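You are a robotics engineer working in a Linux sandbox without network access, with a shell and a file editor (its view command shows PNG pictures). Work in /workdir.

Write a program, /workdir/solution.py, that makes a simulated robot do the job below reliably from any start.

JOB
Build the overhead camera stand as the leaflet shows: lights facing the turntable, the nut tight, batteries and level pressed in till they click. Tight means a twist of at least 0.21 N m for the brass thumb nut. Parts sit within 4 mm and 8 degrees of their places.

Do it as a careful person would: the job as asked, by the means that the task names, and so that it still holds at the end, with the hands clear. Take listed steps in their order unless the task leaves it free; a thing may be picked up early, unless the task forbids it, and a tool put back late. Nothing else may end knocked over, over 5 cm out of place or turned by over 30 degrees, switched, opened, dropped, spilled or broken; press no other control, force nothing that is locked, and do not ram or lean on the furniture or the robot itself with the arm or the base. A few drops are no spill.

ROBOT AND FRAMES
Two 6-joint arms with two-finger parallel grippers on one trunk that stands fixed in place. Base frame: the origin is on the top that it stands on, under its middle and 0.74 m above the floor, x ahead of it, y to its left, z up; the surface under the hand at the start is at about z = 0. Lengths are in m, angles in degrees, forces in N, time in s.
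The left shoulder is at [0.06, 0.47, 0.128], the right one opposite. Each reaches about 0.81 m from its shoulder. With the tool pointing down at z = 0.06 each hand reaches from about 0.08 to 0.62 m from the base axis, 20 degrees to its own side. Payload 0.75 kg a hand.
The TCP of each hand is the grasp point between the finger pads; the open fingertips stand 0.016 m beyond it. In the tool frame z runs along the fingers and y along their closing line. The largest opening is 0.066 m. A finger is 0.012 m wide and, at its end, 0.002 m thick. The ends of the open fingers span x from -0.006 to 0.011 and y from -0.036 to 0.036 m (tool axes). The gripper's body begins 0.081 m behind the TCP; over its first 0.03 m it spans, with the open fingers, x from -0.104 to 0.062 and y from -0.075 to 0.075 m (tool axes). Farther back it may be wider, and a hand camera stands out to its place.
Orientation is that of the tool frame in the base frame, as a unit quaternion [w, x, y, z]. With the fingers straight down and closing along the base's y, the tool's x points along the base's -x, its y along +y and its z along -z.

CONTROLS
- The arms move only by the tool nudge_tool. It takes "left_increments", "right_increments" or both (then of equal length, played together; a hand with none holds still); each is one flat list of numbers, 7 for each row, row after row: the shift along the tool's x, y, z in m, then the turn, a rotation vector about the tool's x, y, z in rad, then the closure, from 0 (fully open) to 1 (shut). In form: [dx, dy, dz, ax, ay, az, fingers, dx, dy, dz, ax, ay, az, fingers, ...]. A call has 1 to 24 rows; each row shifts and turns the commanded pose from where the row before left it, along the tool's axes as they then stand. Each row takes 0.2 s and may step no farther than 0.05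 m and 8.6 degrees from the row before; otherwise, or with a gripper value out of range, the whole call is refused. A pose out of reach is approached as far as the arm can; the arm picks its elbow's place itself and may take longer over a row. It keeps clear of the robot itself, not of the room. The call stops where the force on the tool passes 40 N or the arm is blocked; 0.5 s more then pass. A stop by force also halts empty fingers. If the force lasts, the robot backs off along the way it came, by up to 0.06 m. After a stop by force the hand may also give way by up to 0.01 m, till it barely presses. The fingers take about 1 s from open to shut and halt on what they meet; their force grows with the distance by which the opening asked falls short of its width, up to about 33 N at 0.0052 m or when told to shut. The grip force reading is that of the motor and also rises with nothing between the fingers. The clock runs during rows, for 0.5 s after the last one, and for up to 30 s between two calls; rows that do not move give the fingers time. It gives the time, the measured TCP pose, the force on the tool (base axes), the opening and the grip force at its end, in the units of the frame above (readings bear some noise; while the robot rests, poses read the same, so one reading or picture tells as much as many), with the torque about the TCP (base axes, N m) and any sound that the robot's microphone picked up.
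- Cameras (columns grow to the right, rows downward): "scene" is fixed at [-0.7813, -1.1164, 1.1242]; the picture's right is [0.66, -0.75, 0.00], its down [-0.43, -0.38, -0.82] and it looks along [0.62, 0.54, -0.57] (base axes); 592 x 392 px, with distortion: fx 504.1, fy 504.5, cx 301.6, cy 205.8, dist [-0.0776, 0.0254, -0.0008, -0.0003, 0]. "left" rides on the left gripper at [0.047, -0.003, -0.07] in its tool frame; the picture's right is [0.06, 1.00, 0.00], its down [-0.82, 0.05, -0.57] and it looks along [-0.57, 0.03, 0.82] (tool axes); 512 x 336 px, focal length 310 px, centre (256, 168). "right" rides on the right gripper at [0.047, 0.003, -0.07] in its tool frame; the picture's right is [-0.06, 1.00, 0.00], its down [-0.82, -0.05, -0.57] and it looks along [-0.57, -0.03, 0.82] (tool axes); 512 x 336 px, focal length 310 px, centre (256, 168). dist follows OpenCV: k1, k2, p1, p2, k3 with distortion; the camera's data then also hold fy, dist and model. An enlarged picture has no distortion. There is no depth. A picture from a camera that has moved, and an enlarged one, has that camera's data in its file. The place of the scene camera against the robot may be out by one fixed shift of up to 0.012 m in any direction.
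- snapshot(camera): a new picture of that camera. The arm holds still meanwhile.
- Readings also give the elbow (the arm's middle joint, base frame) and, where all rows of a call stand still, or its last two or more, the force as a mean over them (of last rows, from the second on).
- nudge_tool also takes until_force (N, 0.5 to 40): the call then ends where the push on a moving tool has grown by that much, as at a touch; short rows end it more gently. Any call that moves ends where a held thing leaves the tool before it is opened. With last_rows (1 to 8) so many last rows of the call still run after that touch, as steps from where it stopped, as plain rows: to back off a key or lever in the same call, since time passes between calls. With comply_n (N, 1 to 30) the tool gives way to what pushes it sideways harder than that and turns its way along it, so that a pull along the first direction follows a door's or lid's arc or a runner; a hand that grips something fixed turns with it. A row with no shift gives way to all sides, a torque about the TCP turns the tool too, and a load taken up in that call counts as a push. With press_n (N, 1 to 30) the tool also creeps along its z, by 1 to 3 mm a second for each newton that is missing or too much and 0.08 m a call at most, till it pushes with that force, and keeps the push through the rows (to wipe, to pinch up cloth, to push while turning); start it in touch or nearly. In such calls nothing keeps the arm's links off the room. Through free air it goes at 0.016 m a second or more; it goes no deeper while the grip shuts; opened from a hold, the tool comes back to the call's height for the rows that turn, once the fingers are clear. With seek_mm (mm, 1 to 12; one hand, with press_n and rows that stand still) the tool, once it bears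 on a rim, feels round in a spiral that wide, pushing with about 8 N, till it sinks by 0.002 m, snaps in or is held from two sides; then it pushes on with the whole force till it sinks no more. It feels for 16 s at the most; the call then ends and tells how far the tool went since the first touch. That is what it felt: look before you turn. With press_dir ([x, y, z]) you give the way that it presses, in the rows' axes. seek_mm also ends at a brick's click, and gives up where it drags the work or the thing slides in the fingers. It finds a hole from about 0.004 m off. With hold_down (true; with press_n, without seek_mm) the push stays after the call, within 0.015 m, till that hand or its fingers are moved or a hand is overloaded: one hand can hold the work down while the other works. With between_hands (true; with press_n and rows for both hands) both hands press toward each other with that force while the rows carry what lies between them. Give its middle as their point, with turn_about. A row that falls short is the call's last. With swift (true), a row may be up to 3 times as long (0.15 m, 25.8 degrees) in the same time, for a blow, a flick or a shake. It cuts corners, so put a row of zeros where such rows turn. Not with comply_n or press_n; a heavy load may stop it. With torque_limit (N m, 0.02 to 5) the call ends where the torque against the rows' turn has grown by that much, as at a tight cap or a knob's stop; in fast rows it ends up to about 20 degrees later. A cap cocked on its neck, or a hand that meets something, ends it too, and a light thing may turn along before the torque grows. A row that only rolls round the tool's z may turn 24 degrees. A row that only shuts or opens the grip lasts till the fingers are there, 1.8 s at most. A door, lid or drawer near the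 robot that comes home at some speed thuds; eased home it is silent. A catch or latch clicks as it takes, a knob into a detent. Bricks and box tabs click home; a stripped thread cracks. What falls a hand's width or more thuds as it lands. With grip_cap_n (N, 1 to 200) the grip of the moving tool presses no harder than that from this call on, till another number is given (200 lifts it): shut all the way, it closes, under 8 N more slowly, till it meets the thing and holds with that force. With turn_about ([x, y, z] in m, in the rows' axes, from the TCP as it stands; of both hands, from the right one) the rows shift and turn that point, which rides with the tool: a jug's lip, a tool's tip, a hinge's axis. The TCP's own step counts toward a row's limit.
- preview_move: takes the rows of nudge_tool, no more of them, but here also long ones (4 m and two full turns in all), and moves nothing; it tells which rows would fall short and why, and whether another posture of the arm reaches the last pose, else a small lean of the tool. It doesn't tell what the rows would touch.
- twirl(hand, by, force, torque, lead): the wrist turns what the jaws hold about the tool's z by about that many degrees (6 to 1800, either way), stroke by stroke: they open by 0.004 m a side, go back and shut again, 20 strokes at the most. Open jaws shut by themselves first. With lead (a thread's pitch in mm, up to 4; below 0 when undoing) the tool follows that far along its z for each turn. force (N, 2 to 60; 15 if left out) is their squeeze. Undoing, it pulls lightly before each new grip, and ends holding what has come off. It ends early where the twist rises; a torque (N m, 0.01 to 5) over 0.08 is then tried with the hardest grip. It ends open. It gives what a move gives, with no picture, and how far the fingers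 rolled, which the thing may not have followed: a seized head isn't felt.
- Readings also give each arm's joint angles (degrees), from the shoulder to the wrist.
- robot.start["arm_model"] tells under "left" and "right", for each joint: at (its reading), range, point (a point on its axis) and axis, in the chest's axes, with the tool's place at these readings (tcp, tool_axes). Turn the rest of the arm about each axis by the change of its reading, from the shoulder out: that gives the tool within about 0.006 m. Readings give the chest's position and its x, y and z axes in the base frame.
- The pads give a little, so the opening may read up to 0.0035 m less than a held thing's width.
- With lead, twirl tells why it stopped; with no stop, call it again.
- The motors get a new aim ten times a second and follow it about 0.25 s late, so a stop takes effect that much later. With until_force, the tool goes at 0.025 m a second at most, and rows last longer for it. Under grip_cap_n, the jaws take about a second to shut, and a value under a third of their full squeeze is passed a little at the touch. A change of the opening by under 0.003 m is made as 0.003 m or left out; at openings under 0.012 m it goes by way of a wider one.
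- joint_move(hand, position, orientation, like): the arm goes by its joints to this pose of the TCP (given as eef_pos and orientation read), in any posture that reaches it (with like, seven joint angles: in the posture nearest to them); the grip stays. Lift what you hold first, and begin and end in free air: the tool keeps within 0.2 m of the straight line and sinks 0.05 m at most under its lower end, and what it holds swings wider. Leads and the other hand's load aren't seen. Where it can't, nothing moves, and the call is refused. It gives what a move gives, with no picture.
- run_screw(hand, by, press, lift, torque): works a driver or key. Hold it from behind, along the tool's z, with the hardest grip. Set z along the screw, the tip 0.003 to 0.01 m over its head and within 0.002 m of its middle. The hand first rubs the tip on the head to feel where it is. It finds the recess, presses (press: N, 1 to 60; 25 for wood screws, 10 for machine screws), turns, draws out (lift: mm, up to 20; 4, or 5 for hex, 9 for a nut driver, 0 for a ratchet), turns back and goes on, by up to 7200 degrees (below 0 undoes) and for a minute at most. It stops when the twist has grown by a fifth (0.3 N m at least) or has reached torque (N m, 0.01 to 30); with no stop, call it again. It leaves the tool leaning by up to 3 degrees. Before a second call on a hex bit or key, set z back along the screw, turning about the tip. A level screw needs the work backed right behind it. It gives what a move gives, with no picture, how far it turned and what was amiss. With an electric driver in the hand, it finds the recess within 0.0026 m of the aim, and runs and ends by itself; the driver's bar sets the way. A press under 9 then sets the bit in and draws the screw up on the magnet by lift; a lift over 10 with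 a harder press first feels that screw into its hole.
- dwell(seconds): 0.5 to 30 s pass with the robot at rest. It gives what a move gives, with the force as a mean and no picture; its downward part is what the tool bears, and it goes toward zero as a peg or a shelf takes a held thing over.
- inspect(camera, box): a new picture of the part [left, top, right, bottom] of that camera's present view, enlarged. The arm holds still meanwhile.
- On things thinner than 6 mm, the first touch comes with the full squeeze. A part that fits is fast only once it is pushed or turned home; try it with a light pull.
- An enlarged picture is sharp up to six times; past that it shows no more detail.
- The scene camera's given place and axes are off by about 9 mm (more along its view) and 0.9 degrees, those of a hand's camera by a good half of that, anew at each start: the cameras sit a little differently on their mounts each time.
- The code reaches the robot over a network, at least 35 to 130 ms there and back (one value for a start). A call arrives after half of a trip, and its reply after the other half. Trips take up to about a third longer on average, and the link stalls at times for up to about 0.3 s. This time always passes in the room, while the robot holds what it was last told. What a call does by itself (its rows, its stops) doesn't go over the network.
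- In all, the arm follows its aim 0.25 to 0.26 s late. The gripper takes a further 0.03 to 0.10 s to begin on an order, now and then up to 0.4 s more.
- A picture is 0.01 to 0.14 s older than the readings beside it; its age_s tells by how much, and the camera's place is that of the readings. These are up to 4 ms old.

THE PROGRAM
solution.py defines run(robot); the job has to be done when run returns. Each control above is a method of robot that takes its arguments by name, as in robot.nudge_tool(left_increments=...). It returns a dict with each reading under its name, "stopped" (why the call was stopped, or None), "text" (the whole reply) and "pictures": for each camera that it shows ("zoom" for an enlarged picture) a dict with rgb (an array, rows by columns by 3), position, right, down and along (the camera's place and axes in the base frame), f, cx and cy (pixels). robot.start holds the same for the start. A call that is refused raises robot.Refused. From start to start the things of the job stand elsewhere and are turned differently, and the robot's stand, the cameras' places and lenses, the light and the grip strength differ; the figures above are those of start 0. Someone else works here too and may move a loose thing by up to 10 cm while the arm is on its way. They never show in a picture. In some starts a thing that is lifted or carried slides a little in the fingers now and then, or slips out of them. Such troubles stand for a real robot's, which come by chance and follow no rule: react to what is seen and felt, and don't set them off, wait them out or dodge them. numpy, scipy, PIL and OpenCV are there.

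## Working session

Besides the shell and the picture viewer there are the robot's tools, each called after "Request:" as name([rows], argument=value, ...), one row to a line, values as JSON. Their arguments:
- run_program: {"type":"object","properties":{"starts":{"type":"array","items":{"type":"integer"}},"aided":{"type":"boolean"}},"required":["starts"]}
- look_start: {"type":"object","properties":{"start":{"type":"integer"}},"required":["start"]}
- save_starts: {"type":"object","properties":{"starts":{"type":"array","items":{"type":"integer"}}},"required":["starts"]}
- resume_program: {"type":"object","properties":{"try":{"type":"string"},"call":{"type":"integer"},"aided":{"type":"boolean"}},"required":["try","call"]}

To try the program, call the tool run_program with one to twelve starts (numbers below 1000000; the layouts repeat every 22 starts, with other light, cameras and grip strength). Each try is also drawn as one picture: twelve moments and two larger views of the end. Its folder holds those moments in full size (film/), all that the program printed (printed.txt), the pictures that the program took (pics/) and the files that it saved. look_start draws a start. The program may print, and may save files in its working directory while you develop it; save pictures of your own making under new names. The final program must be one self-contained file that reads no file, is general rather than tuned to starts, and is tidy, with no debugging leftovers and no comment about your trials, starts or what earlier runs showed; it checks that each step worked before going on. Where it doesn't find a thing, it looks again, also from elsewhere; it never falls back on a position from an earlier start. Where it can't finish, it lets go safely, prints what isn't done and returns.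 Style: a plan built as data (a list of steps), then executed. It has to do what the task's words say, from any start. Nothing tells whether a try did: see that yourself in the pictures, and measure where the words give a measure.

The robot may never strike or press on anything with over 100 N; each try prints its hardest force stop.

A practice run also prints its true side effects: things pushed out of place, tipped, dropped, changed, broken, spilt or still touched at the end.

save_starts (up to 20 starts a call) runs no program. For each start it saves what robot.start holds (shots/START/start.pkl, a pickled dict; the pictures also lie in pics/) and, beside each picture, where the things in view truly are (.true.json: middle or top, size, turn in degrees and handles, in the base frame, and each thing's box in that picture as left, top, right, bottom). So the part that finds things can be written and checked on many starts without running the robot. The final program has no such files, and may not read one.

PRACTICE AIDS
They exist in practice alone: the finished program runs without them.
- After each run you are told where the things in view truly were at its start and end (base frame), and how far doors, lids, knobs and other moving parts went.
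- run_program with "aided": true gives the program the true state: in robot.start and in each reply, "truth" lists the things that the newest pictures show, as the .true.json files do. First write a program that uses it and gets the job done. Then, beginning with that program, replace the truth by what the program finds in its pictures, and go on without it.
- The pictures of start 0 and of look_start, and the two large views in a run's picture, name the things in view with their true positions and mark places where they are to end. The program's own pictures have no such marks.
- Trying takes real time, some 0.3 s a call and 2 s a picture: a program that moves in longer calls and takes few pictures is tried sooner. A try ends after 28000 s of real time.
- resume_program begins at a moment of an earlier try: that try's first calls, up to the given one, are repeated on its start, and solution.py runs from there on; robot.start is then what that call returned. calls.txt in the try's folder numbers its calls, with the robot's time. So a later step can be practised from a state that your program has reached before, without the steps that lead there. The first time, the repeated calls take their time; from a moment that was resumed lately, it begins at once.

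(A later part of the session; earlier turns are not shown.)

```bash
cd /workdir; cat src/h_find.py
```

```text
# ---------------------------------------------------------------- finding things by their colours and outlines

FACES_DOWN = np.array([np.eye(4), *turn("x", [90, 180, 270]), *turn("y", [90, 270])])
SPOT_HEIGHT, LEAST_MERIT = 12, 20


def likelihood(tones, paints):
    return sum(np.exp(-0.5 * np.sum(((tones - mean) / width) ** 2, -1)) / (15.7 * np.prod(width)) for mean, width in paints)


def as_shown(paints, tones):
    """Narrows the first paint, that of a wide matte surface, to what that surface shows: lit, or in the shade."""
    tones = tones[likelihood(tones, paints[:1]) > 10]
    if len(tones) < 500:
        return paints
    lit = np.median(tones, 0)
    return [(lit, (0.1, 0.012, 0.007)), (lit - [0.35, 0, 0], (0.3, 0.018, 0.01)), *paints[1:]]


class Evidence:
    """What the colours of a picture, at half its size, say for a thing and against the scene as far as it is known."""

    def __init__(self, cell, picture, without=()):
        self.picture, self.eye = picture, picture.eye.world()
        small = np.log(cv2.resize(picture.rgb.astype(np.float32), None, fx=0.5, fy=0.5, interpolation=cv2.INTER_AREA) + 10)
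        self.tones = (small @ [[1 / 3, 1, -0.5], [1 / 3, 0, 1], [1 / 3, -1, -0.5]] - picture.arm.table_tone).astype(np.float32)
        self.depth, self.known = np.full((2, *small.shape[:2]), [[[FAR]], [[1e9]]], np.float32)
        self.add(*cell.fixtures[0], [BEIGE])
        for shape, pose in cell.fixtures[1:] + list(cell.feet.values()):
            self.add(shape, pose)
        for shape, frame in picture.bodies:
            self.add(shape, frame.world())
        for thing in cell.things:
            if thing not in without:
                self.explain(thing)

    def add(self, shape, pose, paints=None):
        """Puts a shape into the known scene. Without paints, it may show any colour."""
        camera, (rows, columns) = inverse(pose) @ self.eye, self.depth.shape
        corners = carry(inverse(camera), shape.corners)
        if corners[:, 2].max() < 0:
            return
        ends = self.picture.project(corners) / 2 if corners[:, 2].min() > 1 else np.array([[0, 0], [columns, rows]])
        (left, top), (right, bottom) = np.clip([ends.min(0), ends.max(0) + 1], 0, [columns, rows]).astype(int)
        pixels = grid(range(top, bottom), range(left, right))
        rays = FAR * self.picture.rays(2 * pixels[:, ::-1] + 0.5) @ camera[:3, :3].T
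        depth = FAR * shape.meets(np.broadcast_to(camera[:3, 3], rays.shape), rays)
        nearer = depth < self.depth[top:bottom, left:right].ravel()
        at = tuple(pixels[nearer].astype(int).T)
        if paints and paints[0] in (BEIGE, SLATE):
            paints = as_shown(paints, self.tones[at])
        self.depth[at], self.known[at] = depth[nearer], likelihood(self.tones[at], paints) if paints else 1e9

    def explain(self, thing):
        self.add(thing.shape, thing.world(), None if thing.kind is LEAFLET else thing.kind.paints)

    def odds(self, paints):
        """For each pixel, from 1 where only the paints account for it to -1 where only the known scene can."""
        own = likelihood(self.tones, paints)
        odds = np.maximum((own - self.known) / (own + self.known + 0.3), -1 / (1 + own / 10))
        return np.where(self.known < 1e9, odds, 0).astype(np.float32)

    def lookup(self, ahead):
        """For points in the camera's frame: their pixels, and whether they are in sight."""
        pixels = self.picture.project(ahead)
        column, row = np.moveaxis((np.clip(pixels, 0, self.picture.size - 2) / 2 + 0.25).astype(int), -1, 0)
        return (row, column), self.picture.shows(pixels) & (ahead[..., 2] > 10) & (ahead[..., 2] < self.depth[row, column] + 6)

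    def at(self, points):
        return self.lookup(carry(inverse(self.eye), points))


def fall_of(cell, points, without=()):
    """How far points would fall before they meet the table or a thing."""
    fall = points[:, 2]
    for thing in cell.things:
        if thing not in without:
            back = inverse(thing.world())
            fall = np.minimum(fall, FAR * thing.shape.meets(carry(back, points), np.tile(-FAR * back[:3, 2], (len(points), 1))))
    return fall


def table_points(cell, pitch, height):
    """A grid of points that high over the table and the things on it."""
    xs, ys = np.arange(*cell.table[:2], pitch), np.arange(*cell.table[2:], pitch)
    points = grid(xs, ys, [300])
    return (points + (height - fall_of(cell, points))[:, None] * UP).reshape(len(xs), len(ys), 3)


def in_the_open(cell, points):
    """Which points lie well within the table's edges, and not behind the leaflet."""
    inside = np.all(np.abs(points[..., :2] - np.mean(np.reshape(cell.table, (2, 2)), 1)) < np.diff(cell.table)[::2] / 2 - 20, -1)
    for thing in cell.things:
        if thing.kind is LEAFLET and thing.middle()[2] > 0:
            x, y, _ = np.moveaxis(carry(inverse(thing.world()), points), -1, 0)
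            inside &= (np.abs(x) > 230) | (y < 10)
    return inside


def spots(cell, kind, evidence, height):
    """The places on the table where a kind's colours show most, unaccounted for."""
    points, heat, count = table_points(cell, 5, height), 0, 1
    for each in evidence:
        pixels, shown = each.at(points)
        heat, count = heat + shown * np.maximum(each.odds(kind.paints)[pixels], -0.1), count + shown
    heat = cv2.GaussianBlur(heat / np.sqrt(count) * in_the_open(cell, points), (0, 0),
                            np.median(kind.shape.high - kind.shape.low) / 15, borderType=cv2.BORDER_CONSTANT)
    while heat.max() > 0.08:
        spot = points[np.unravel_index(np.argmax(heat), heat.shape)]
        yield spot
        heat[np.linalg.norm(points - spot, axis=-1) < kind.shape.reach + 20] = 0


class Silhouette:
    """Rates poses of a thing and all that it carries by the evidence that they cover."""

    def __init__(self, family, evidence):
        self.layers = []
        for each in evidence:
            for thing in family:
                local, (points, areas) = inverse(family[0].world()) @ thing.world(), thing.shape.patches
                odds = cv2.GaussianBlur(each.odds(thing.kind.paints), (0, 0), 1)
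                self.layers.append((each, odds, carry(local, points), areas @ local[:3, :3].T))

    def rate(self, poses):
        """For each pose, the area in its favour less the area against it, and all the area in sight."""
        score = total = 0
        for each, odds, points, areas in self.layers:
            seen_from = inverse(each.eye) @ poses
            pixels, shown = each.lookup(carry(seen_from, points))
            facing = shown * np.maximum(unit(inverse(seen_from)[:, :3, 3] - points.mean(0)) @ areas.T, 0)
            score, total = score + np.sum(facing * odds[pixels], 1), total + facing.sum(1)
        return score, total

    def climb(self, poses, middle, doubt, brood=36):
        """Improves each pose by ever smaller random steps about its middle, and drops the hopeless ones."""
        def stepped(poses, steps):
            centres = shift(*carry(poses, middle).T)
            return centres @ motion(steps) @ inverse(centres) @ poses

        rng = np.random.default_rng(0)
        for round_ in range(15):
            steps = 0.8 ** round_ * np.array(doubt) * rng.standard_normal((len(poses), brood, 6))
            scores = self.rate(stepped(np.repeat(poses, brood, 0), steps.reshape(-1, 6)))[0].reshape(-1, brood)
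            poses = stepped(poses, np.take_along_axis(steps, np.argsort(-scores, 1)[:, :4, None], 1).mean(1))
            poses = poses[scores.max(1) >= scores.max() - (1 - round_ / 18) * abs(scores.max())]
        return poses[np.argsort(-self.rate(poses)[0])]


def angle_between(poses, other):
    return gap_between(poses, other)[1]


def lean_between(poses, other):
    return np.arccos(np.clip(poses[:, 2, :3] @ other[2, :3], -1, 1)) / DEG


def distinct(kind, poses, angle):
    """Leaves out the poses that are, by place and the given measure of angle, much the same as an earlier one."""
    kept, middle = [], kind.shape.middle
    for pose in poses:
        if all(angle(pose @ kind.twins, other).min() > 20 or
               np.linalg.norm((carry(pose, middle) - carry(other, middle))) > 6 + kind.shape.reach / 5 for other in kept):
            kept.append(pose)
    return kept


def look_alikes(kind):
    """Turns about its middle after which a thing is not the same, but fills much the same space."""
    size, centre = kind.shape.high - kind.shape.low, shift(*kind.shape.middle)
    turns = [each for each in all_round(FACES_DOWN, 90) if np.allclose(np.abs(each[:3, :3]) @ size, size, rtol=0.2)]
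    return distinct(kind, centre @ turns @ inverse(centre), angle_between)[1:]


def come_to_rest(cell, thing, pose):
    """A measured pose and its doubt, corrected by knowing that a thing lies flat where it very nearly does."""
    kind, up = thing.kind, pose[2, :3]
    if len(kind.twins) >= 12 and abs(up[2]) < 0.9:
        pose = pose @ turn("z", -np.arctan2(up[0], up[1]) / DEG)
    upmost = max(np.vstack([pose.T[:3, :3], -pose.T[:3, :3]]), key=lambda axis: axis[2])
    middle = shift(*carry(pose, kind.shape.middle))
    level = middle @ motion(np.r_[0, 0, 0, np.cross(upmost, UP) / DEG]) @ inverse(middle) @ pose
    points = carry(level, kind.shape.edges.point)
    sole = points[points[:, 2] < points[:, 2].min() + 0.5]
    gap = np.median(fall_of(cell, sole + 5 * UP, cell.family(thing))) - 5
    if upmost[2] > np.cos(4 * DEG) and abs(gap) < 4:
        return shift(z=-gap) @ level, LOOSE
    return pose, (2.5, 2.5, 1.5, 2, 2, 2)


def all_round(rests, step):
    return np.array([turn("z", yaw) @ rest for rest in rests for yaw in range(0, 360, step)]).reshape(-1, 4, 4)


def standing(kind):
    """First guesses at how a thing stands when it is laid out: batteries lie flat, the leaflet faces the robot."""
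    if kind is LEAFLET:
        return shift(*grid((-60, 0), (-130, 0, 130)).T) @ kind.resting(turn("z", -90))
    return all_round([kind.resting(LYING if kind is BATTERY else np.eye(4))], 45)


def unrest(cell, thing):
    """How far a thing floats over all that might bear it, or is sunk into it."""
    others = cell.obstacles(cell.arms[0], cell.family(thing), alone=True) + [cell.feet[cell.arms[0]]]
    return abs(room_between([(Cloud(thing.shape.edges.point, 0), thing.world()[None])], others, np.array([20.0]))[0])


def by_colour(silhouette, kind, guesses, doubt, most):
    """Poses near the guesses, within that doubt, in which a thing covers its colours."""
    poses = silhouette.climb(guesses, kind.shape.middle, doubt)
    score, total = silhouette.rate(poses)
    return distinct(kind, poses[(score > 0.7 * score[0]) & (score > 0.1 * total + 40)], angle_between)[:most]


def carve(kind, evidence, spot):
    """The middle and the axes of the lump of space near a spot that has a kind's colours from every side."""
    span = np.linspace(-1, 1, 70) * (1.5 * kind.shape.reach + 15)
    points = (grid(span, span, span[:50] - span[0]) + [*spot[:2], 0]).reshape(70, 70, 50, 3)
    heat, count = 0, 0
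    for each in evidence:
        pixels, shown = each.at(points)
        heat, count = heat + shown * np.minimum(each.odds(kind.paints)[pixels], 0.6), count + shown
    lumps = label((count > 1) & (heat > 0.35 * count), np.ones((3, 3, 3)))[0]
    sizes = np.bincount(lumps.ravel(), (lumps > 0).ravel() * count.ravel() ** 2.0)
    points, pose = points[lumps == np.argmax(sizes)], shift(*spot)
    if sizes.max() > 40:
        axes = np.linalg.eigh(np.cov(points.T))[1]
        pose[:3] = np.c_[axes * np.linalg.det(axes), points.mean(0)]
    return pose


def anyhow(kind, silhouette, lump, wide):
    """Promising first guesses at how a thing lies that has tumbled: along the axes of its lump, or turned at random."""
    rng, shape, guesses = np.random.default_rng(0), kind.shape, []
    aligned = turn("x", np.arange(0, 360, 15))[:, None] @ all_round(FACES_DOWN, 90)
    for turns, off in ((aligned.reshape(-1, 4, 4).repeat(8, 0), wide / 4), (motion(rng.normal(0, 200, (9000, 6)) * [0, 0, 0, 1, 1, 1]), wide)):
        poses = shift(*rng.normal(0, off, (3, len(turns)))) @ lump @ turns @ shift(*-shape.middle)
        poses = poses[carry(poses, shape.corners)[..., 2].min(1) > -8]
        guesses += list(poses[np.argsort(-silhouette.rate(poses)[0])[:70]])
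    return np.array(guesses)


class Trials:
    """Fits a thing near a spot by its edges, from one first guess after another, and keeps the best outcome.

    An outcome has merit where the pictures bear out more than the share need of the edges.
    """

    def __init__(self, cell, thing, evidence, spot, need):
        self.cell, self.thing, self.need, self.family = cell, thing, need, cell.family(thing)
        self.silhouette, self.pictures = Silhouette(self.family, evidence), [each.picture for each in evidence]
        near = [each for each in cell.near(spot, 100 + thing.shape.reach) if each not in self.family + cell.suspects]
        self.alone, self.together = (cell.sightings(self.pictures, self.family + more) for more in ([], near))
        self.frames = doubted_frames(self.together)
        self.before = [frame.pose for frame in self.frames]
        self.outcomes = [(LEAST_MERIT, NOWHERE, self.before)]

    def fit(self, pose, doubt, sightings):
        thing = self.thing
        for frame, was in zip(self.frames, self.before):
            frame.pose = was
        thing.anchor(pose, doubt)
        search(thing, sightings, 250)
        refine(sightings, (4, 3))
        for picture in self.pictures if sightings is self.together else ():
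            search(picture.eye.parent, [s for s in sightings if s.picture is picture], 150)
        refine(sightings, (3, 2.5, 2))
        support, seen = np.transpose([support_of(each, sightings) for each in self.family])
        merit = (support - self.need - 0.03 * max(unrest(self.cell, thing) - 2.5, 0)) @ seen
        likely = self.silhouette.rate(thing.pose[None])[0] > 0 and (thing.kind is LEAFLET or in_the_open(self.cell, thing.middle()))
        return merit if likely else -np.inf, thing.pose, [frame.pose for frame in self.frames]

    def weigh(self, poses, doubt):
        """Tries the poses by themselves, and the best of them once more, along with what is near."""
        rough = sorted((self.fit(pose, doubt, self.alone) for pose in poses), key=lambda outcome: -outcome[0])
        again = distinct(self.thing.kind, [pose for _, pose, _ in rough], angle_between)[:3]
        self.outcomes += [self.fit(pose, doubt / 2, self.together) for pose in again]

    def best(self):
        """The best pose so far, with all else as it was fitted along with it; NOWHERE if none has merit."""
        _, pose, poses = max(self.outcomes, key=lambda outcome: outcome[0])
        for frame, now in zip(self.frames, poses):
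            frame.pose = now
        return pose


def nearest_evidence(evidence, spot, reach):
    around = spot + 0.7 * reach * turn("z", np.arange(0, 360, 30))[:, :3, 0]
    return sorted(evidence, key=lambda each: -each.at(around)[1].sum() - 6 * each.at(spot)[1])[:4]


def locate(cell, thing, evidence, spot, guesses, need, tumbled=False):
    """Fits a thing near a spot, from each of the guesses and from where it last rested; a tumbled one may lie anyhow.

    Tells whether it is there.
    """
    kind, shape = thing.kind, thing.shape
    evidence, wide = nearest_evidence(evidence, spot, shape.reach), min(0.4 * shape.reach + 4, 50)
    trials = Trials(cell, thing, evidence, spot, need)
    silhouette, size = trials.silhouette, shape.high - shape.low
    floors = [0, spot[2] - SPOT_HEIGHT] if tumbled and spot[2] > SPOT_HEIGHT + 6 else [0]
    poses = by_colour(silhouette, kind, np.concatenate([shift(*spot[:2], z) @ guesses for z in floors]), (wide, wide, 0, 0, 0, 16), 6)
    doubt = spread((1.5 + shape.reach / 40,) * 2 + (0.3, 0.3, 0.3, 4), shift(*shape.middle))
    if tumbled:
        guesses = anyhow(kind, silhouette, carve(kind, evidence, spot), wide)
        poses += by_colour(silhouette, kind, guesses, (wide / 3,) * 3 + (12,) * 3, 10)
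        levers = np.sqrt(size @ size - size ** 2) / 2
        doubt = spread(np.r_[2 + size / 16, np.clip(3 / levers / DEG, 3, 20)], shift(*shape.middle))
    trials.weigh(poses + [thing.rested] * bool(thing.rested_near(spot)), doubt)
    if tumbled and trials.best() is not NOWHERE:
        trials.weigh([trials.best() @ alike for alike in look_alikes(kind)], doubt)
    pose = trials.best()
    thing.lie_at(*(come_to_rest(cell, thing, pose) if tumbled else (pose, LOOSE)))
    if pose is not NOWHERE and (tumbled or lean(pose) > 45):
        thing.twins = kind.twins
    return pose is not NOWHERE


def locate_standing(cell, thing, evidence):
    """Looks through the evidence for a thing as it is laid out. Tells whether it was found."""
    likely = list(islice(spots(cell, thing.kind, evidence, min(thing.shape.middle[2], 15)), 4))
    return any(locate(cell, thing, evidence, spot, standing(thing.kind), need) for need in (0.78, 0.64) for spot in likely)


def least_seen(cell, evidence, centre, width):
    """A cluster of places, about width from centre or less, that the pictures have shown least."""
    points = table_points(cell, 25, 12)
    hope = in_the_open(cell, points) / (1 + (np.linalg.norm((points - centre)[..., :2], axis=-1) / width) ** 4)
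    for each in evidence:
        hope *= np.where(each.at(points)[1], 0.1, 1)
    middle = points[np.unravel_index(np.argmax(cv2.GaussianBlur(hope, (0, 0), 3)), hope.shape)]
    hope *= np.linalg.norm(points - middle, axis=-1) < 150
    return points.reshape(-1, 3)[np.argsort(-hope.ravel())[:30]]


def align(cell, pictures, spot, distance):
    """Sets the cameras right by the known things near a spot. One that the pictures belie becomes a suspect."""
    while pictures and (known := [each for each in cell.near(spot, distance) if each not in cell.suspects]):
        before = {frame: frame.pose for frame in doubted_frames(cell.sightings(pictures, known))}
        sightings = cell.see(pictures, known)
        poor = [each for each in known if belied(each, sightings, 0.6)]
        if not poor:
            return
        cell.suspects.append(min(poor, key=lambda each: support_of(each, sightings)[0]))
        for frame, pose in before.items():
            frame.pose = pose


def look_around(cell, thing, points):
    """Evidence about a lost thing from three sides of the points."""
    size, family, pictures = thing.shape.reach, cell.family(thing), []
    for _ in range(3):
        pictures += filter(None, [cell.observe(cell.free_arms(), points, pictures, 3.5 * size + 110,
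                                               heights=(35, 50, 65), distances=(200 + size, 290 + size))])
    thing.lie_at(NOWHERE)
    align(cell, pictures, points.mean(0), 150 + size)
    return [Evidence(cell, picture, family) for picture in pictures]


def pin_down(cell, thing, spot, evidence):
    """Tells whether a thing is at a spot. What seems to be there has to hold up in pictures aimed at all of it."""
    kind, points = thing.kind, spot + grid((-12, 12), (-12, 12), (4, 16))
    rests = distinct(kind, [kind.resting(rest) for rest in FACES_DOWN], lean_between)
    for need in (0.52, 0.62):
        close = look_around(cell, thing, points)
        evidence += close
        if not close or not locate(cell, thing, close, spot, all_round(rests, 90) if kind.tumbles else standing(kind),
                                   need, kind.tumbles):
            return False
        thing.rested, spot, points = thing.pose, thing.middle(), carry(thing.pose, kind.shape.patches[0][::5])
    return True


def find(cell, thing, centre, width, evidence=()):
    """Searches the table for a thing, outward from centre, and measures from close by how it lies."""
    shape, evidence, tried = thing.shape, list(evidence), []
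    if not evidence and thing.rested_near(centre) and pin_down(cell, thing, carry(thing.rested, shape.middle), evidence):
        return
    for attempt in range(28):
        tried = [] if attempt == 14 else tried
        fresh = [spot for spot in islice(spots(cell, thing.kind, evidence, SPOT_HEIGHT), 6 * (len(evidence) > 1))
                 if all(np.linalg.norm(spot - other) > shape.reach + 10 for other in tried)]
        if fresh and attempt % 4 < 3:
            costs = np.arange(len(fresh)) + np.linalg.norm(np.array(fresh) - centre, axis=1) / 100
            tried.append(fresh[np.argmin(costs)])
            if pin_down(cell, thing, tried[-1], evidence):
                return
            continue
        picture = cell.observe(cell.free_arms(), least_seen(cell, evidence, centre, width), (), 700,
                               heights=(50, 75), distances=(330, 430))
        if picture:
            evidence.append(Evidence(cell, picture, cell.family(thing)))
        else:
            centre = (centre + cell.base.middle()) / 2
    raise Failure(f"the {thing.name} is nowhere to be seen")
```

```bash
cd /workdir; cat tools/stockbench.py; for k in 47 49; do grep -n -E "^.{0,30}(find|FOUND|locate|##)" runs/031_start$k/log.txt | head -30 | cut -c1-200; done
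```

```text
import sys,time; sys.path.insert(0,'/workdir/tools')
import core
from why import *
for run in sys.argv[1:]:
    cell,pics=restore(None,run+'/stock.pkl.gz'); ref=load(min(glob.glob(run+'/cp_*'),key=lambda p:int(p.split('_')[-1][:-4]))).cell; out=[]; t=time.time()
    core.find=lambda cell,th,*a: out.append('UNSEEN '+th.name)
    core.take_stock(cell,pics); worst=0
    for th in cell.things:
        if th.middle()[2]<-100: continue
        o=min((u for u in ref.things if u.kind is th.kind),key=lambda u:np.linalg.norm(u.middle()-th.middle())); d=np.linalg.norm(o.middle()-th.middle()); a=angle_between(th.world()@th.kind.twins,o.world()).min()
        if d>4 or a>5 and len(th.kind.twins)<12: out.append('%s %.0f/%.0f'%(th.name,d,a))
    print(run,'%.0fs'%(time.time()-t),out,flush=True)
4:## turntable real 333 cpu 44 mem 232
15:  find turntable [ 227. -242.   94.] call 80
16:   locate 1 turntable [ 215. -240.   12.] True
17:  FOUND [ 215. -243.   14.] lean 0 true [-10.1  -2.   -0. ] tilt 0 yaw -43.0 call 91
19:## turntable real 408 cpu 52 mem 232
49:## white card real 544 cpu 63 mem 232
61:  find white bounce card [ 406. -341.  103.] call 153
62:   locate 2 white bounce card [ 440. -325.   12.] True
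63:  FOUND [ 445. -321.    2.] lean 90 true [-10.9  -1.8  -0. ] tilt 90 yaw -7.0 call 164
65:## white card real 611 cpu 70 mem 232
103:## black card real 772 cpu 83 mem 232
116:  find black bounce card [ 476. -294.  139.] call 239
117:   locate 3 black bounce card [ 570. -415.   12.] True
118:  FOUND [ 576. -418.    2.] lean 90 true [-11.8  -1.8  -0. ] tilt 90 yaw 46.0 call 250
120:## black card real 838 cpu 88 mem 232
168:## column real 1095 cpu 107 mem 232
179:  find camera column [285. 341. 145.] call 345
180:   locate 4 camera column [286. 342.  99.] True
181:  FOUND [286. 343.  99.] lean 0 true [-8.5 -3.5  1.3] tilt 0 yaw -97.0 call 353
183:## column real 1137 cpu 111 mem 232
221:## arm real 1324 cpu 131 mem 232
234:  find camera arm [348. 109. 258.] call 432
235:   locate 5 camera arm [325.  95.  12.] True
236:  FOUND [351. 113.  14.] lean 11 true [-9.5 -2.8  0.5] tilt 10 yaw -55.0 call 443
238:## arm real 1400 cpu 143 mem 232
269:## nut real 1564 cpu 160 mem 232
281:  find brass thumb nut [ 358. -286.   54.] call 506
282:   locate 6 brass thumb nut [ 359. -286.    8.] True
283:  FOUND [ 353. -289.    8.] lean 0 true [-10.2  -1.5  -0. ] tilt 0 yaw 164.0 call 513
285:## nut real 1614 cpu 167 mem 232
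4:## turntable real 334 cpu 49 mem 227
16:  find turntable [ 212. -235.   60.] call 82
17:   locate 1 turntable [ 212. -235.   14.] True
18:  FOUND [ 213. -232.   14.] lean 0 true [ 2.7  1.1 -0. ] tilt 0 yaw -102.0 call 89
20:## turntable real 411 cpu 60 mem 227
55:## white card real 579 cpu 73 mem 227
66:  find white bounce card [ 358. -293.  112.] call 156
67:   locate 2 white bounce card [ 385. -305.   12.] True
68:  FOUND [ 389. -305.    2.] lean 90 true [ 4.7  3.7 -0. ] tilt 90 yaw -140.0 call 167
70:## white card real 639 cpu 80 mem 227
107:## black card real 817 cpu 96 mem 227
118:  find black bounce card [ 429. -188.  117.] call 237
119:   locate 3 black bounce card [ 390. -150.   12.] True
120:  FOUND [ 389. -143.    5.] lean 90 true [2.7 2.9 2.8] tilt 90 yaw 86.0 call 248
122:## black card real 880 cpu 102 mem 227
126:## black card real 882 cpu 103 mem 227
129:  find black bounce card [ 389. -143.    5.] call 248
130:   locate 4 black bounce card [ 389. -143.    5.] True
131:  FOUND [ 389. -144.    8.] lean 90 true [2.6 3.5 0.3] tilt 90 yaw 86.0 call 255
133:## black card real 904 cpu 108 mem 227
137:## black card real 905 cpu 109 mem 227
141:## black card real 906 cpu 109 mem 227
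145:## black card real 907 cpu 110 mem 227
148:  find black bounce card [ 389. -144.    8.] call 255
149:   locate 5 black bounce card [ 389. -144.    8.] True
150:  FOUND [ 388. -144.    9.] lean 90 true [ 4.1  3.7 -1.4] tilt 90 yaw 86.0 call 261
152:## black card real 926 cpu 116 mem 227
191:## column real 1133 cpu 132 mem 227
202:  find camera column [399. 470. 146.] call 337
203:   locate 6 camera column [400. 471.  99.] True
```

```bash
cd /workdir; cat src/i_route.py src/k_skills.py
```

```text
# ---------------------------------------------------------------- choosing hands, grips and ways to pass a thing on

RELAY_COST, HANDOVER_COST = 4.0, 5.0
LOWEST_POINTS = np.vstack([solid.high for solid in HAND.solids] + [solid.low for solid in HAND.solids])
AIR_PLACES = shift(x=[250, 200, 300], z=[260, 340, 340])
AIR_TURNS = np.array([np.eye(4), *turn("x", [-90, -45, 45, 90]), *turn("y", [-90, -45, 45, 90])])
Move = namedtuple("Move", "arm grip width to pose")


class Stuck(Trouble):
    """No chain of grips takes a thing to its place."""

    def __init__(self, route):
        super().__init__(f"no way to take the {route.thing.name} to its place")
        self.route = route


def reach_cost(arm, hands, lift):
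    """How awkward each hand pose is, with its way in along the fingers and its way up."""
    cost = np.full(hands.shape[:-2], np.inf)
    fine = (hands[..., 2, 2] < 0.15) & ((hands[..., 2, :3] @ LOWEST_POINTS.T).min(-1) + hands[..., 2, 3] > 8)
    hands = hands[fine]
    joints = arm.kinematics.solve(np.array([hands, hands @ shift(z=-STAND_OFF), shift(z=lift) @ hands]))
    leeway = np.where(np.ptp(joints, axis=0).max(-1) < 60, arm.leeway(joints).min(0), 0)
    stretch = np.maximum(np.linalg.norm(hands[:, :2, 3] - arm.kinematics.shoulder[:2], axis=1) - 500, 0)
    awkward = ((180 - lean(hands)) / 45) ** 2 + (joints[0, :, 3] / 70) ** 2 + (stretch / 130) ** 2
    cost[fine] = np.where(leeway > 3, awkward + 12 / np.maximum(leeway, 1), np.inf)
    return cost


class Stations:
    """Poses of a thing, with the cost of holding it there for each pose, arm, twin and grip."""

    def __init__(self, route, poses, lift):
        self.route, self.poses, self.lift, self.checked = route, poses, lift, set()
        self.cost = np.array([[reach_cost(arm, self.hands(index), lift) for arm in route.cell.arms]
                              for index in range(len(poses))], np.float32).reshape(-1, 2, *route.holds.shape[:2])

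    def hands(self, index):
        return self.poses[index] @ self.route.holds

    def check(self, index, with_other_arm=False):
        """Adds what is in the way at one station to its costs. Tells whether that was new."""
        if index in self.checked:
            return False
        self.checked.add(index)
        cell, thing = self.route.cell, self.route.thing
        for arm, cost in zip(cell.arms, self.cost[index]):
            obstacles = cell.obstacles(arm, [thing], alone=not with_other_arm)
            for up, back, width in ((0, 0, 0), (0, STAND_OFF / 2, 0), (0, STAND_OFF, WIDEST), (self.lift / 2, 0, 0), (self.lift, 0, 0)):
                fine = np.nonzero(np.isfinite(cost))
                hands = shift(z=up) @ self.hands(index)[fine] @ shift(z=-back)
                gaps = opening(np.maximum(thing.kind.widths[fine[1]], width))
                room = cell.room(arm, arm.kinematics.solve(hands), gaps, obstacles, enough=12)
                cost[fine] += np.where(room > 1, 0.6 * (1 - room / 12) ** 2, np.inf)
            cost += cell.aversion(self.hands(index))
        return True


class Route:
    """The cheapest chain of grips that takes a thing to a pose, if need be by the table or from hand to hand."""

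    def __init__(self, cell, thing, goal, lift, keep_grip):
        self.cell, self.thing = cell, thing
        self.grips, self.holder, self.keep_grip = thing.kind.grips.copy(), cell.holder(thing), keep_grip
        if keep_grip:
            distance, angle = gap_between(thing.twins[:, None] @ self.grips, inverse(thing.pose))
            twin, self.present = np.unravel_index(np.argmin(distance + angle), distance.shape)
            thing.turn_over(thing.twins[twin])
            self.grips[self.present] = inverse(thing.pose)
        self.holds = thing.twins[:, None] @ self.grips
        self.seat = Stations(self, goal[None], lift)
        self.seat.check(0)
        self.table = self.air = self.clash = None

    def first_costs(self):
        """The cost of starting with each arm, twin and grip."""
        cost = np.full(self.seat.cost.shape[1:], np.inf)
        if self.keep_grip:
            cost[self.cell.arms.index(self.holder), 0, self.present] = 0
            return cost
        start = Stations(self, self.thing.world()[None], 0 if self.holder else self.cell.lift_for(self.thing))
        if self.holder:
            start.cost[0, self.cell.arms.index(self.holder)] = np.inf
        start.check(0, with_other_arm=bool(self.holder))
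        return start.cost[0] + self.thing.kind.grip_costs

    def table_poses(self):
        """Ways to set the thing down on free spots, spread over the part of the table that the arms share best."""
        cell, kind, (x0, x1, y0, y1) = self.cell, self.thing.kind, self.cell.table
        spots = grid(np.arange(x0 + 60, x1 - 60, 30), np.arange(max(y0 + 60, -480), min(y1 - 60, 480), 30))
        poses = shift(*spots.T)[:, None] @ all_round(kind.rests, 45)
        obstacles = cell.obstacles(cell.arms[0], [self.thing], alone=True)[1:] + [cell.feet[cell.arms[0]]]
        room = room_between([(kind.cloud, poses.reshape(-1, 4, 4))], obstacles, np.full(poses.size // 16, 35.0))
        room = room.reshape(poses.shape[:2])
        farthest = np.max([np.linalg.norm(spots - arm.kinematics.shoulder[:2], axis=1) for arm in cell.arms], 0)
        chosen = []
        for index in np.argsort(farthest - 4 * room.max(1, initial=0)):
            if np.any(room[index] > 14) and np.all(np.linalg.norm(spots[chosen] - spots[index], axis=1) > 70):
                chosen.append(index)
        return poses[chosen[:14]][room[chosen[:14]] > 14]

    def add_relays(self):
        self.table = Stations(self, self.table_poses(), LIFT)
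        self.table.cost[lean(self.table.poses) > 45] += 1
        poses = AIR_PLACES[:, None, None] @ turn("z", np.arange(0, 360, 45))[:, None] @ AIR_TURNS
        self.air = Stations(self, poses.reshape(-1, 4, 4) @ shift(*-self.thing.shape.middle), 0)
        distance = np.linalg.norm(carry(self.grips, PAD)[:, None, None] - carry(self.holds, PAD), axis=-1)
        apart = np.einsum("gi,thi->gth", self.grips[:, :3, 2], self.holds[..., :3, 2]) < 0.4
        crossed = np.abs(np.einsum("gi,thi->gth", self.grips[:, :3, 1], self.holds[..., :3, 1])) < 0.3
        self.clash = np.where(apart & (crossed | (distance > 20)), 0, np.inf).astype(np.float32)
        self.cleared = set()

    def check_clash(self, grip):
        """Rules out the second hand's grips that would meet the first hand. Tells whether that was new."""
        if grip in self.cleared:
            return False
        self.cleared.add(grip)
        fine, widths = np.nonzero(np.isfinite(self.clash[grip])), self.thing.kind.widths
        second = sum(hand_clouds(self.holds[fine], opening(widths[fine[1]])), [])
        first = [(HAND, self.grips[grip])] + [
            (FINGERS[side], self.grips[grip] @ shift(y=side * widths[grip] / 2)) for side in FINGERS]
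        room = room_between(second, first, np.full(len(fine[0]), 16.0))
        self.clash[grip][fine] = np.where(room > 7, 1 - room / 16, np.inf)
        return True

    def taking(self, stations, rest):
        return stations.cost + (rest + self.thing.kind.grip_costs).astype(np.float32)[:, None]

    def onward(self, rest):
        """Given the cost still to come for each arm and grip: that of going by each table and air station first."""
        by_table = self.table.cost.min(2) + self.taking(self.table, rest).min((1, 2, 3), keepdims=True)[:, 0] + RELAY_COST
        by_air = self.air.cost[:, :, 0] + HANDOVER_COST
        for giver in (0, 1):
            taking = self.taking(self.air, rest)[:, 1 - giver].reshape(len(by_air), -1)
            best = np.argsort(taking, 1)[:, :60]
            both = self.clash.reshape(len(self.grips), -1)[:, best] + np.take_along_axis(taking, best, 1)
            by_air[:, giver] += both.min(2).T
        return {"table": (self.table, by_table), "air": (self.air, by_air)}

    def chain(self, first):
        """The cheapest moves by the costs known so far, each as (arm, twin, grip, to, stations, index)."""
        levels = [{"seat": (self.seat, self.seat.cost.min(2))}]
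        rests = [self.seat.cost[0].min(1)]
        for _ in range(3 if self.table else 0):
            levels.append({**levels[0], **self.onward(rests[-1])})
            rests.append(np.concatenate([cost for _, cost in levels[-1].values()]).min(0))
        total, moves = first + rests.pop()[:, None], []
        if np.isinf(total).all():
            raise Stuck(self)
        while True:
            (arm, twin, grip), ways = np.unravel_index(np.argmin(total), total.shape), levels.pop()
            to = min(ways, key=lambda name: ways[name][1][:, arm, grip].min(initial=np.inf))
            stations, index = ways[to][0], np.argmin(ways[to][1][:, arm, grip])
            moves.append((arm, twin, grip, to, stations, index))
            if to == "seat":
                return moves
            total = self.taking(stations, rests.pop())[index]
            if to == "air":
                total[arm], total[1 - arm] = np.inf, total[1 - arm] + self.clash[grip]

    def best(self):
        """The next move: which arm holds the thing how, and where it takes it."""
        first, direct = self.first_costs(), self.seat.cost[0].min(1)[:, None]
        if not (first + direct).min() < first.min() + direct.min() + RELAY_COST:
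            self.add_relays()
        moves = self.chain(first)
        while any([stations.check(index) | (to == "air" and self.check_clash(grip))
                   for _, _, grip, to, stations, index in moves]):
            moves = self.chain(first)
        (arm, twin, grip, to, stations, index), thing = moves[0], self.thing
        pose = stations.poses[index] @ thing.twins[0 if to == "air" else np.argmin(stations.cost[index, arm, :, grip])]
        return Move(self.cell.arms[arm], self.holds[twin, grip], thing.kind.widths[grip], to, pose)
# ---------------------------------------------------------------- taking, passing on and setting down


class Missing(Trouble):
    """A thing isn't where it was thought to be."""

    def __init__(self, thing):
        super().__init__(f"the {thing.name} is not where it was")
        self.thing = thing


def confirm(cell, pictures, things, point):
    """Fits the things, with what they stand on and what is near the point; they have to be there."""
    wanted = {frame for thing in things + cell.near(point, 60) for frame in thing.lineage() if isinstance(frame, Thing)}
    sightings = cell.see(pictures, wanted, [each for thing in things for each in thing.lineage()[::-1]
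                                            if each in wanted and not each.built])
    poor = [each for thing in things if belied(thing, sightings, 0.65) for each in thing.lineage()[::-1] if each in wanted]
    if poor:
        sightings = cell.see(pictures, wanted, poor)
    for thing in things:
        if belied(thing, sightings, 0.48):
            raise Missing(thing)
    for thing in wanted:
        if not thing.built:
            thing.expected = thing.pose


def examine(cell, thing):
    """Fits a thing to fresh pictures from two sides; it has to be there."""
    points, pictures = carry(thing.world(), thing.shape.patches[0][::5]), []
    for _ in range(2):
        pictures += filter(None, [cell.observe(cell.free_arms(), points, pictures, 2.6 * thing.shape.reach + 90)])
    confirm(cell, pictures + [cell.shoot(arm) for arm in cell.arms if arm.held is thing], [thing], thing.middle())


def close_view(cell, arm, thing):
    return cell.shoot(arm, thing.middle(), 2.6 * thing.shape.reach + 60)


def close_in(arm, start, end):
    """Brings the open fingers round a thing, in another run if they stop too far off. Gives what they miss by."""
    for tries_left in (2, 1, 0):
        arm.run_in(start, end)
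        miss = step_of(inverse(end) @ arm.frame.pose)
        if np.all(np.abs(miss[:3]) < [1.8, 1.5, 2.2]) or not tries_left:
            return miss
        arm.learn(0.7)
        arm.glide(start)


def take(cell, move, thing):
    """Grips a thing and lifts it, or takes it over from the other hand."""
    arm, grip, giver = move.arm, move.grip, cell.holder(thing)

    def short(distance):
        return thing.world() @ grip @ shift(z=-distance)

    cell.shunned.append(short(0))
    if arm.gap < WIDEST - 3:
        arm.set_jaws(WIDEST)
    cell.travel(arm, arm.kinematics.solve(short(STAND_OFF)))
    confirm(cell, [close_view(cell, arm, thing)], [thing], thing.middle())
    arm.set_jaws(opening(move.width))
    points = carry(inverse(grip), thing.shape.edges.point)
    entry = min(21 - points[np.abs(points[:, 0] - PAD[0]) < 22, 2].min(), 35)
    arm.settle(short(entry + 15), short(entry), PAD, 1.2)
    confirm(cell, [cell.shoot(arm)], [thing], thing.middle())
    miss, lift = close_in(arm, short(entry + 15), short(0)), cell.lift_for(thing)
    if not giver and np.ptp(carry(thing.world(), thing.shape.corners)[:, 2]) < 8:
        arm.glide(shift(z=-3.5) @ arm.goal_pose(), 2)
    arm.set_jaws(0)
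    if not max(move.width - 4.5, 0.5) < arm.gap < move.width + 2:
        let_go(arm, opening(move.width))
        if not giver:
            cell.lose(thing)
        raise Trouble(f"the fingers didn't close on the {thing.name}")
    grip, thing.rested = grip @ motion(miss * [1, 0, 1, 0, 1, 0]), thing.world()
    arm.held, arm.held_gap, thing.built = thing, arm.gap, False
    thing.anchor(inverse(grip), spread(IN_HAND, grip @ shift(*PAD)), arm.frame)
    if giver:
        let_go(giver, giver.gap + 14)
    else:
        arm.glide(shift(z=lift) @ arm.goal_pose(), 6)


def let_go(arm, gap):
    """Opens the fingers and draws them back."""
    arm.held = None
    arm.relax()
    arm.set_jaws(gap)
    arm.glide(arm.goal_pose() @ shift(z=-STAND_OFF))


def set_down(cell, arm, pose):
    """Stands the held thing on the table."""
    thing = arm.held

    def over(height):
        return shift(z=height) @ pose @ inverse(thing.pose)

    cell.travel(arm, arm.kinematics.solve(over(40)))
    confirm(cell, [cell.shoot(arm)], [thing], thing.middle())
    arm.settle(over(30), over(10), PAD, 1.5)
    arm.run_in(over(30), over(-2.5))
    thing.lie_at(shift(*(thing.middle() - carry(pose, thing.shape.middle))[:2]) @ pose)
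    let_go(arm, arm.gap + 14)
    confirm(cell, [close_view(cell, arm, thing)], [thing], thing.middle())


def bring(cell, thing, goal, lift):
    """Gets a thing into a hand that can put it at goal. Gives that arm."""
    for _ in range(5):
        if not cell.holder(thing):
            take(cell, Route(cell, thing, goal, lift, False).best(), thing)
        move = Route(cell, thing, goal, lift, True).best()
        if move.to == "seat":
            thing.turn_over(inverse(move.pose) @ goal)
            return move.arm
        if move.to == "table":
            set_down(cell, move.arm, move.pose)
        else:
            cell.travel(move.arm, move.arm.kinematics.solve(move.pose @ inverse(thing.pose)))
            take(cell, Route(cell, thing, goal, lift, False).best(), thing)
    raise Trouble(f"no grip that takes the {thing.name} to its place")


# ---------------------------------------------------------------- putting a part into its seat


class Fitting:
    """One hand lowers its part into a seat while the other hand's camera watches.

    The seat's mouth lies that much higher; a catch or thread begins at the height catch.
    """

    def __init__(self, cell, arm, seat, mouth, catch):
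        self.cell, self.arm, self.thing, self.seat, self.mouth, self.catch = cell, arm, arm.held, seat, mouth, catch
        self.watching, self.inside = False, max(mouth - 6, catch - 3)

    def over(self, height):
        """The hand's pose with the part that high over its seat."""
        return shift(z=height) @ self.seat.world() @ inverse(self.thing.pose)

    def offset(self):
        return step_of(inverse(self.seat.world()) @ self.thing.world())

    def mating_points(self):
        """Points on the part's lower end and on the rim that it goes into."""
        radius = np.linalg.norm(self.thing.shape.corners[:, :2], axis=1).max() + 8
        own = self.thing.shape.edges.point
        own = own[(own[:, 2] < 25 + max(self.mouth - self.offset()[2], 0)) & (np.linalg.norm(own[:, :2], axis=1) < 60)]
        rim = carry(inverse(self.seat.pose), self.seat.parent.shape.edges.point)
        rim = rim[(np.linalg.norm(rim[:, :2], axis=1) < radius) & (rim[:, 2] > self.mouth - 15)]
        return np.vstack([carry(frame.world(), points[np.linspace(0, len(points) - 1, 24).astype(int)])
                          for frame, points in ((self.thing, own), (self.seat, rim))])

    def look(self):
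        """Measures the part against its seat from three sides."""
        cell, observer, points = self.cell, self.arm.peer, self.mating_points()
        field = 1.5 * self.thing.shape.reach + 140
        pictures = [cell.shoot(observer, points.mean(0), field)] if self.watching else []
        hands = [self.over(0), self.over(0) @ shift(z=-STAND_OFF), self.over(self.mouth + 30)] if self.arm.held else []
        course = list(map(self.arm.joints_for, hands))
        for _ in range(2 - len(pictures)):
            pictures += filter(None, [cell.observe([observer], points, pictures, field, course=course)])
        self.watching = bool(pictures)
        confirm(cell, pictures + [cell.shoot(self.arm)], [self.thing, self.seat.parent], points.mean(0))

    def line_up(self):
        """Rehearses the way down, ending just over the mouth, until it leads to the mouth's middle."""
        start, tip = self.mouth + 22, self.thing.pose[:3, 3]
        self.arm.settle(self.over(start), self.over(self.mouth + 8), tip, 1.5)
        for _ in range(3):
            before = self.offset()
            self.look()
            sure = np.linalg.norm((self.offset() - before)[:3]) < 3
            self.arm.settle(self.over(start), self.over(self.mouth + (4 if sure else 6)), tip, 0.6, 5)
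            if sure:
                return

    def wiggle(self, height):
        """Circles a little with a light push, so that the part finds its way in."""
        around = turn("z", np.arange(0, 721, 45))[:, :3, 0] * (3.5 * np.sin(np.linspace(0, np.pi, 17)) ** 0.7)[:, None]
        self.arm.move(self.arm.joints_for(shift(*around.T) @ self.over(height)))

    def enter(self):
        """Gets the part's lower end into the mouth."""
        inside, clicks = self.inside, self.arm.clicks
        self.cell.travel(self.arm, self.arm.kinematics.solve(self.over(self.mouth + 30)))
        for _ in range(5):
            self.line_up()
            self.arm.run_in(self.over(self.mouth + 22), self.over(inside))
            if self.offset()[2] > self.mouth - 3:
                self.wiggle(inside)
            self.look()
            offset = self.offset()
            if self.arm.clicks > clicks or offset[2] < self.mouth - min(2.5, self.mouth / 4) and np.linalg.norm(offset[:2]) < 2:
                return
            self.arm.glide(shift(z=self.mouth + 22 - inside) @ self.arm.goal_pose())
        raise Trouble(f"the {self.thing.name} doesn't go in")

    def lower(self):
        """Goes on down to the seat or the catch, unless the part sticks before."""
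        height, catch = self.inside, self.catch
        while height > catch - 2:
            height = max(height - 8, catch - 2)
            self.arm.glide(self.over(height), 4)
            if self.offset()[2] > max(height, catch) + 3.5:
                self.wiggle(height)
            if self.offset()[2] > max(height, catch) + 6:
                return

    def release(self):
        """Lets go and looks where the part has come to lie."""
        high, low = max(self.offset()[2], self.catch), max(min(self.offset()[2], self.catch), 0)
        doubt = spread((0.8, 0.8, 1.5 + (high - low) / 2, 3, 3, 2))
        self.thing.anchor(self.seat.pose @ shift(z=(high + low) / 2), doubt, self.seat.parent)
        let_go(self.arm, self.arm.gap + 12)
        self.look()


def push_home(cell, thing, height):
    """Presses on the middle of a thing's top with an edge of the shut fingers; it stands that high over its place."""
    top, choices = thing.world() @ shift(z=thing.shape.high[2]), []
    for arm, (sense, edge) in product(cell.arms, TIP_EDGES.items()):
        hands = top @ all_round(DOWN @ turn("y", sense * np.array([10, 20, 32])) @ shift(*-edge), 30)
        room = cell.room(arm, arm.kinematics.solve(hands), 0, cell.obstacles(arm, [thing], alone=True), enough=10)
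        costs = reach_cost(arm, hands, LIFT) + cell.aversion(hands) + np.where(room > 3, -room / 10, np.inf)
        choices += [(cost, arm, edge, hand) for cost, hand in zip(costs, hands)]
    cost, arm, edge, hand = min(choices, key=lambda choice: choice[0])
    if np.isinf(cost):
        raise Trouble(f"no hand can press the {thing.name}")
    hold = inverse(thing.world()) @ hand
    cell.shunned.append(hand)

    def over(height):
        return shift(z=height) @ thing.world() @ hold

    cell.travel(arm, arm.kinematics.solve(over(LIFT)))
    confirm(cell, [close_view(cell, arm, thing)], [thing], thing.middle())
    arm.set_jaws(0)
    arm.settle(over(22), over(5), edge, 0.8)
    arm.run_in(over(22), over(-1.5))
    arm.press(edge)
    sunk = np.clip((carry(over(0), edge) - carry(arm.frame.pose, edge))[2] + 3, 0, height)
    thing.anchor(thing.pose @ shift(z=-sunk), spread((0.8, 0.8, 1 + height / 3, 1.5, 1.5, 2)), thing.parent)
    arm.glide(shift(z=LIFT) @ arm.goal_pose())
    examine(cell, thing)
```

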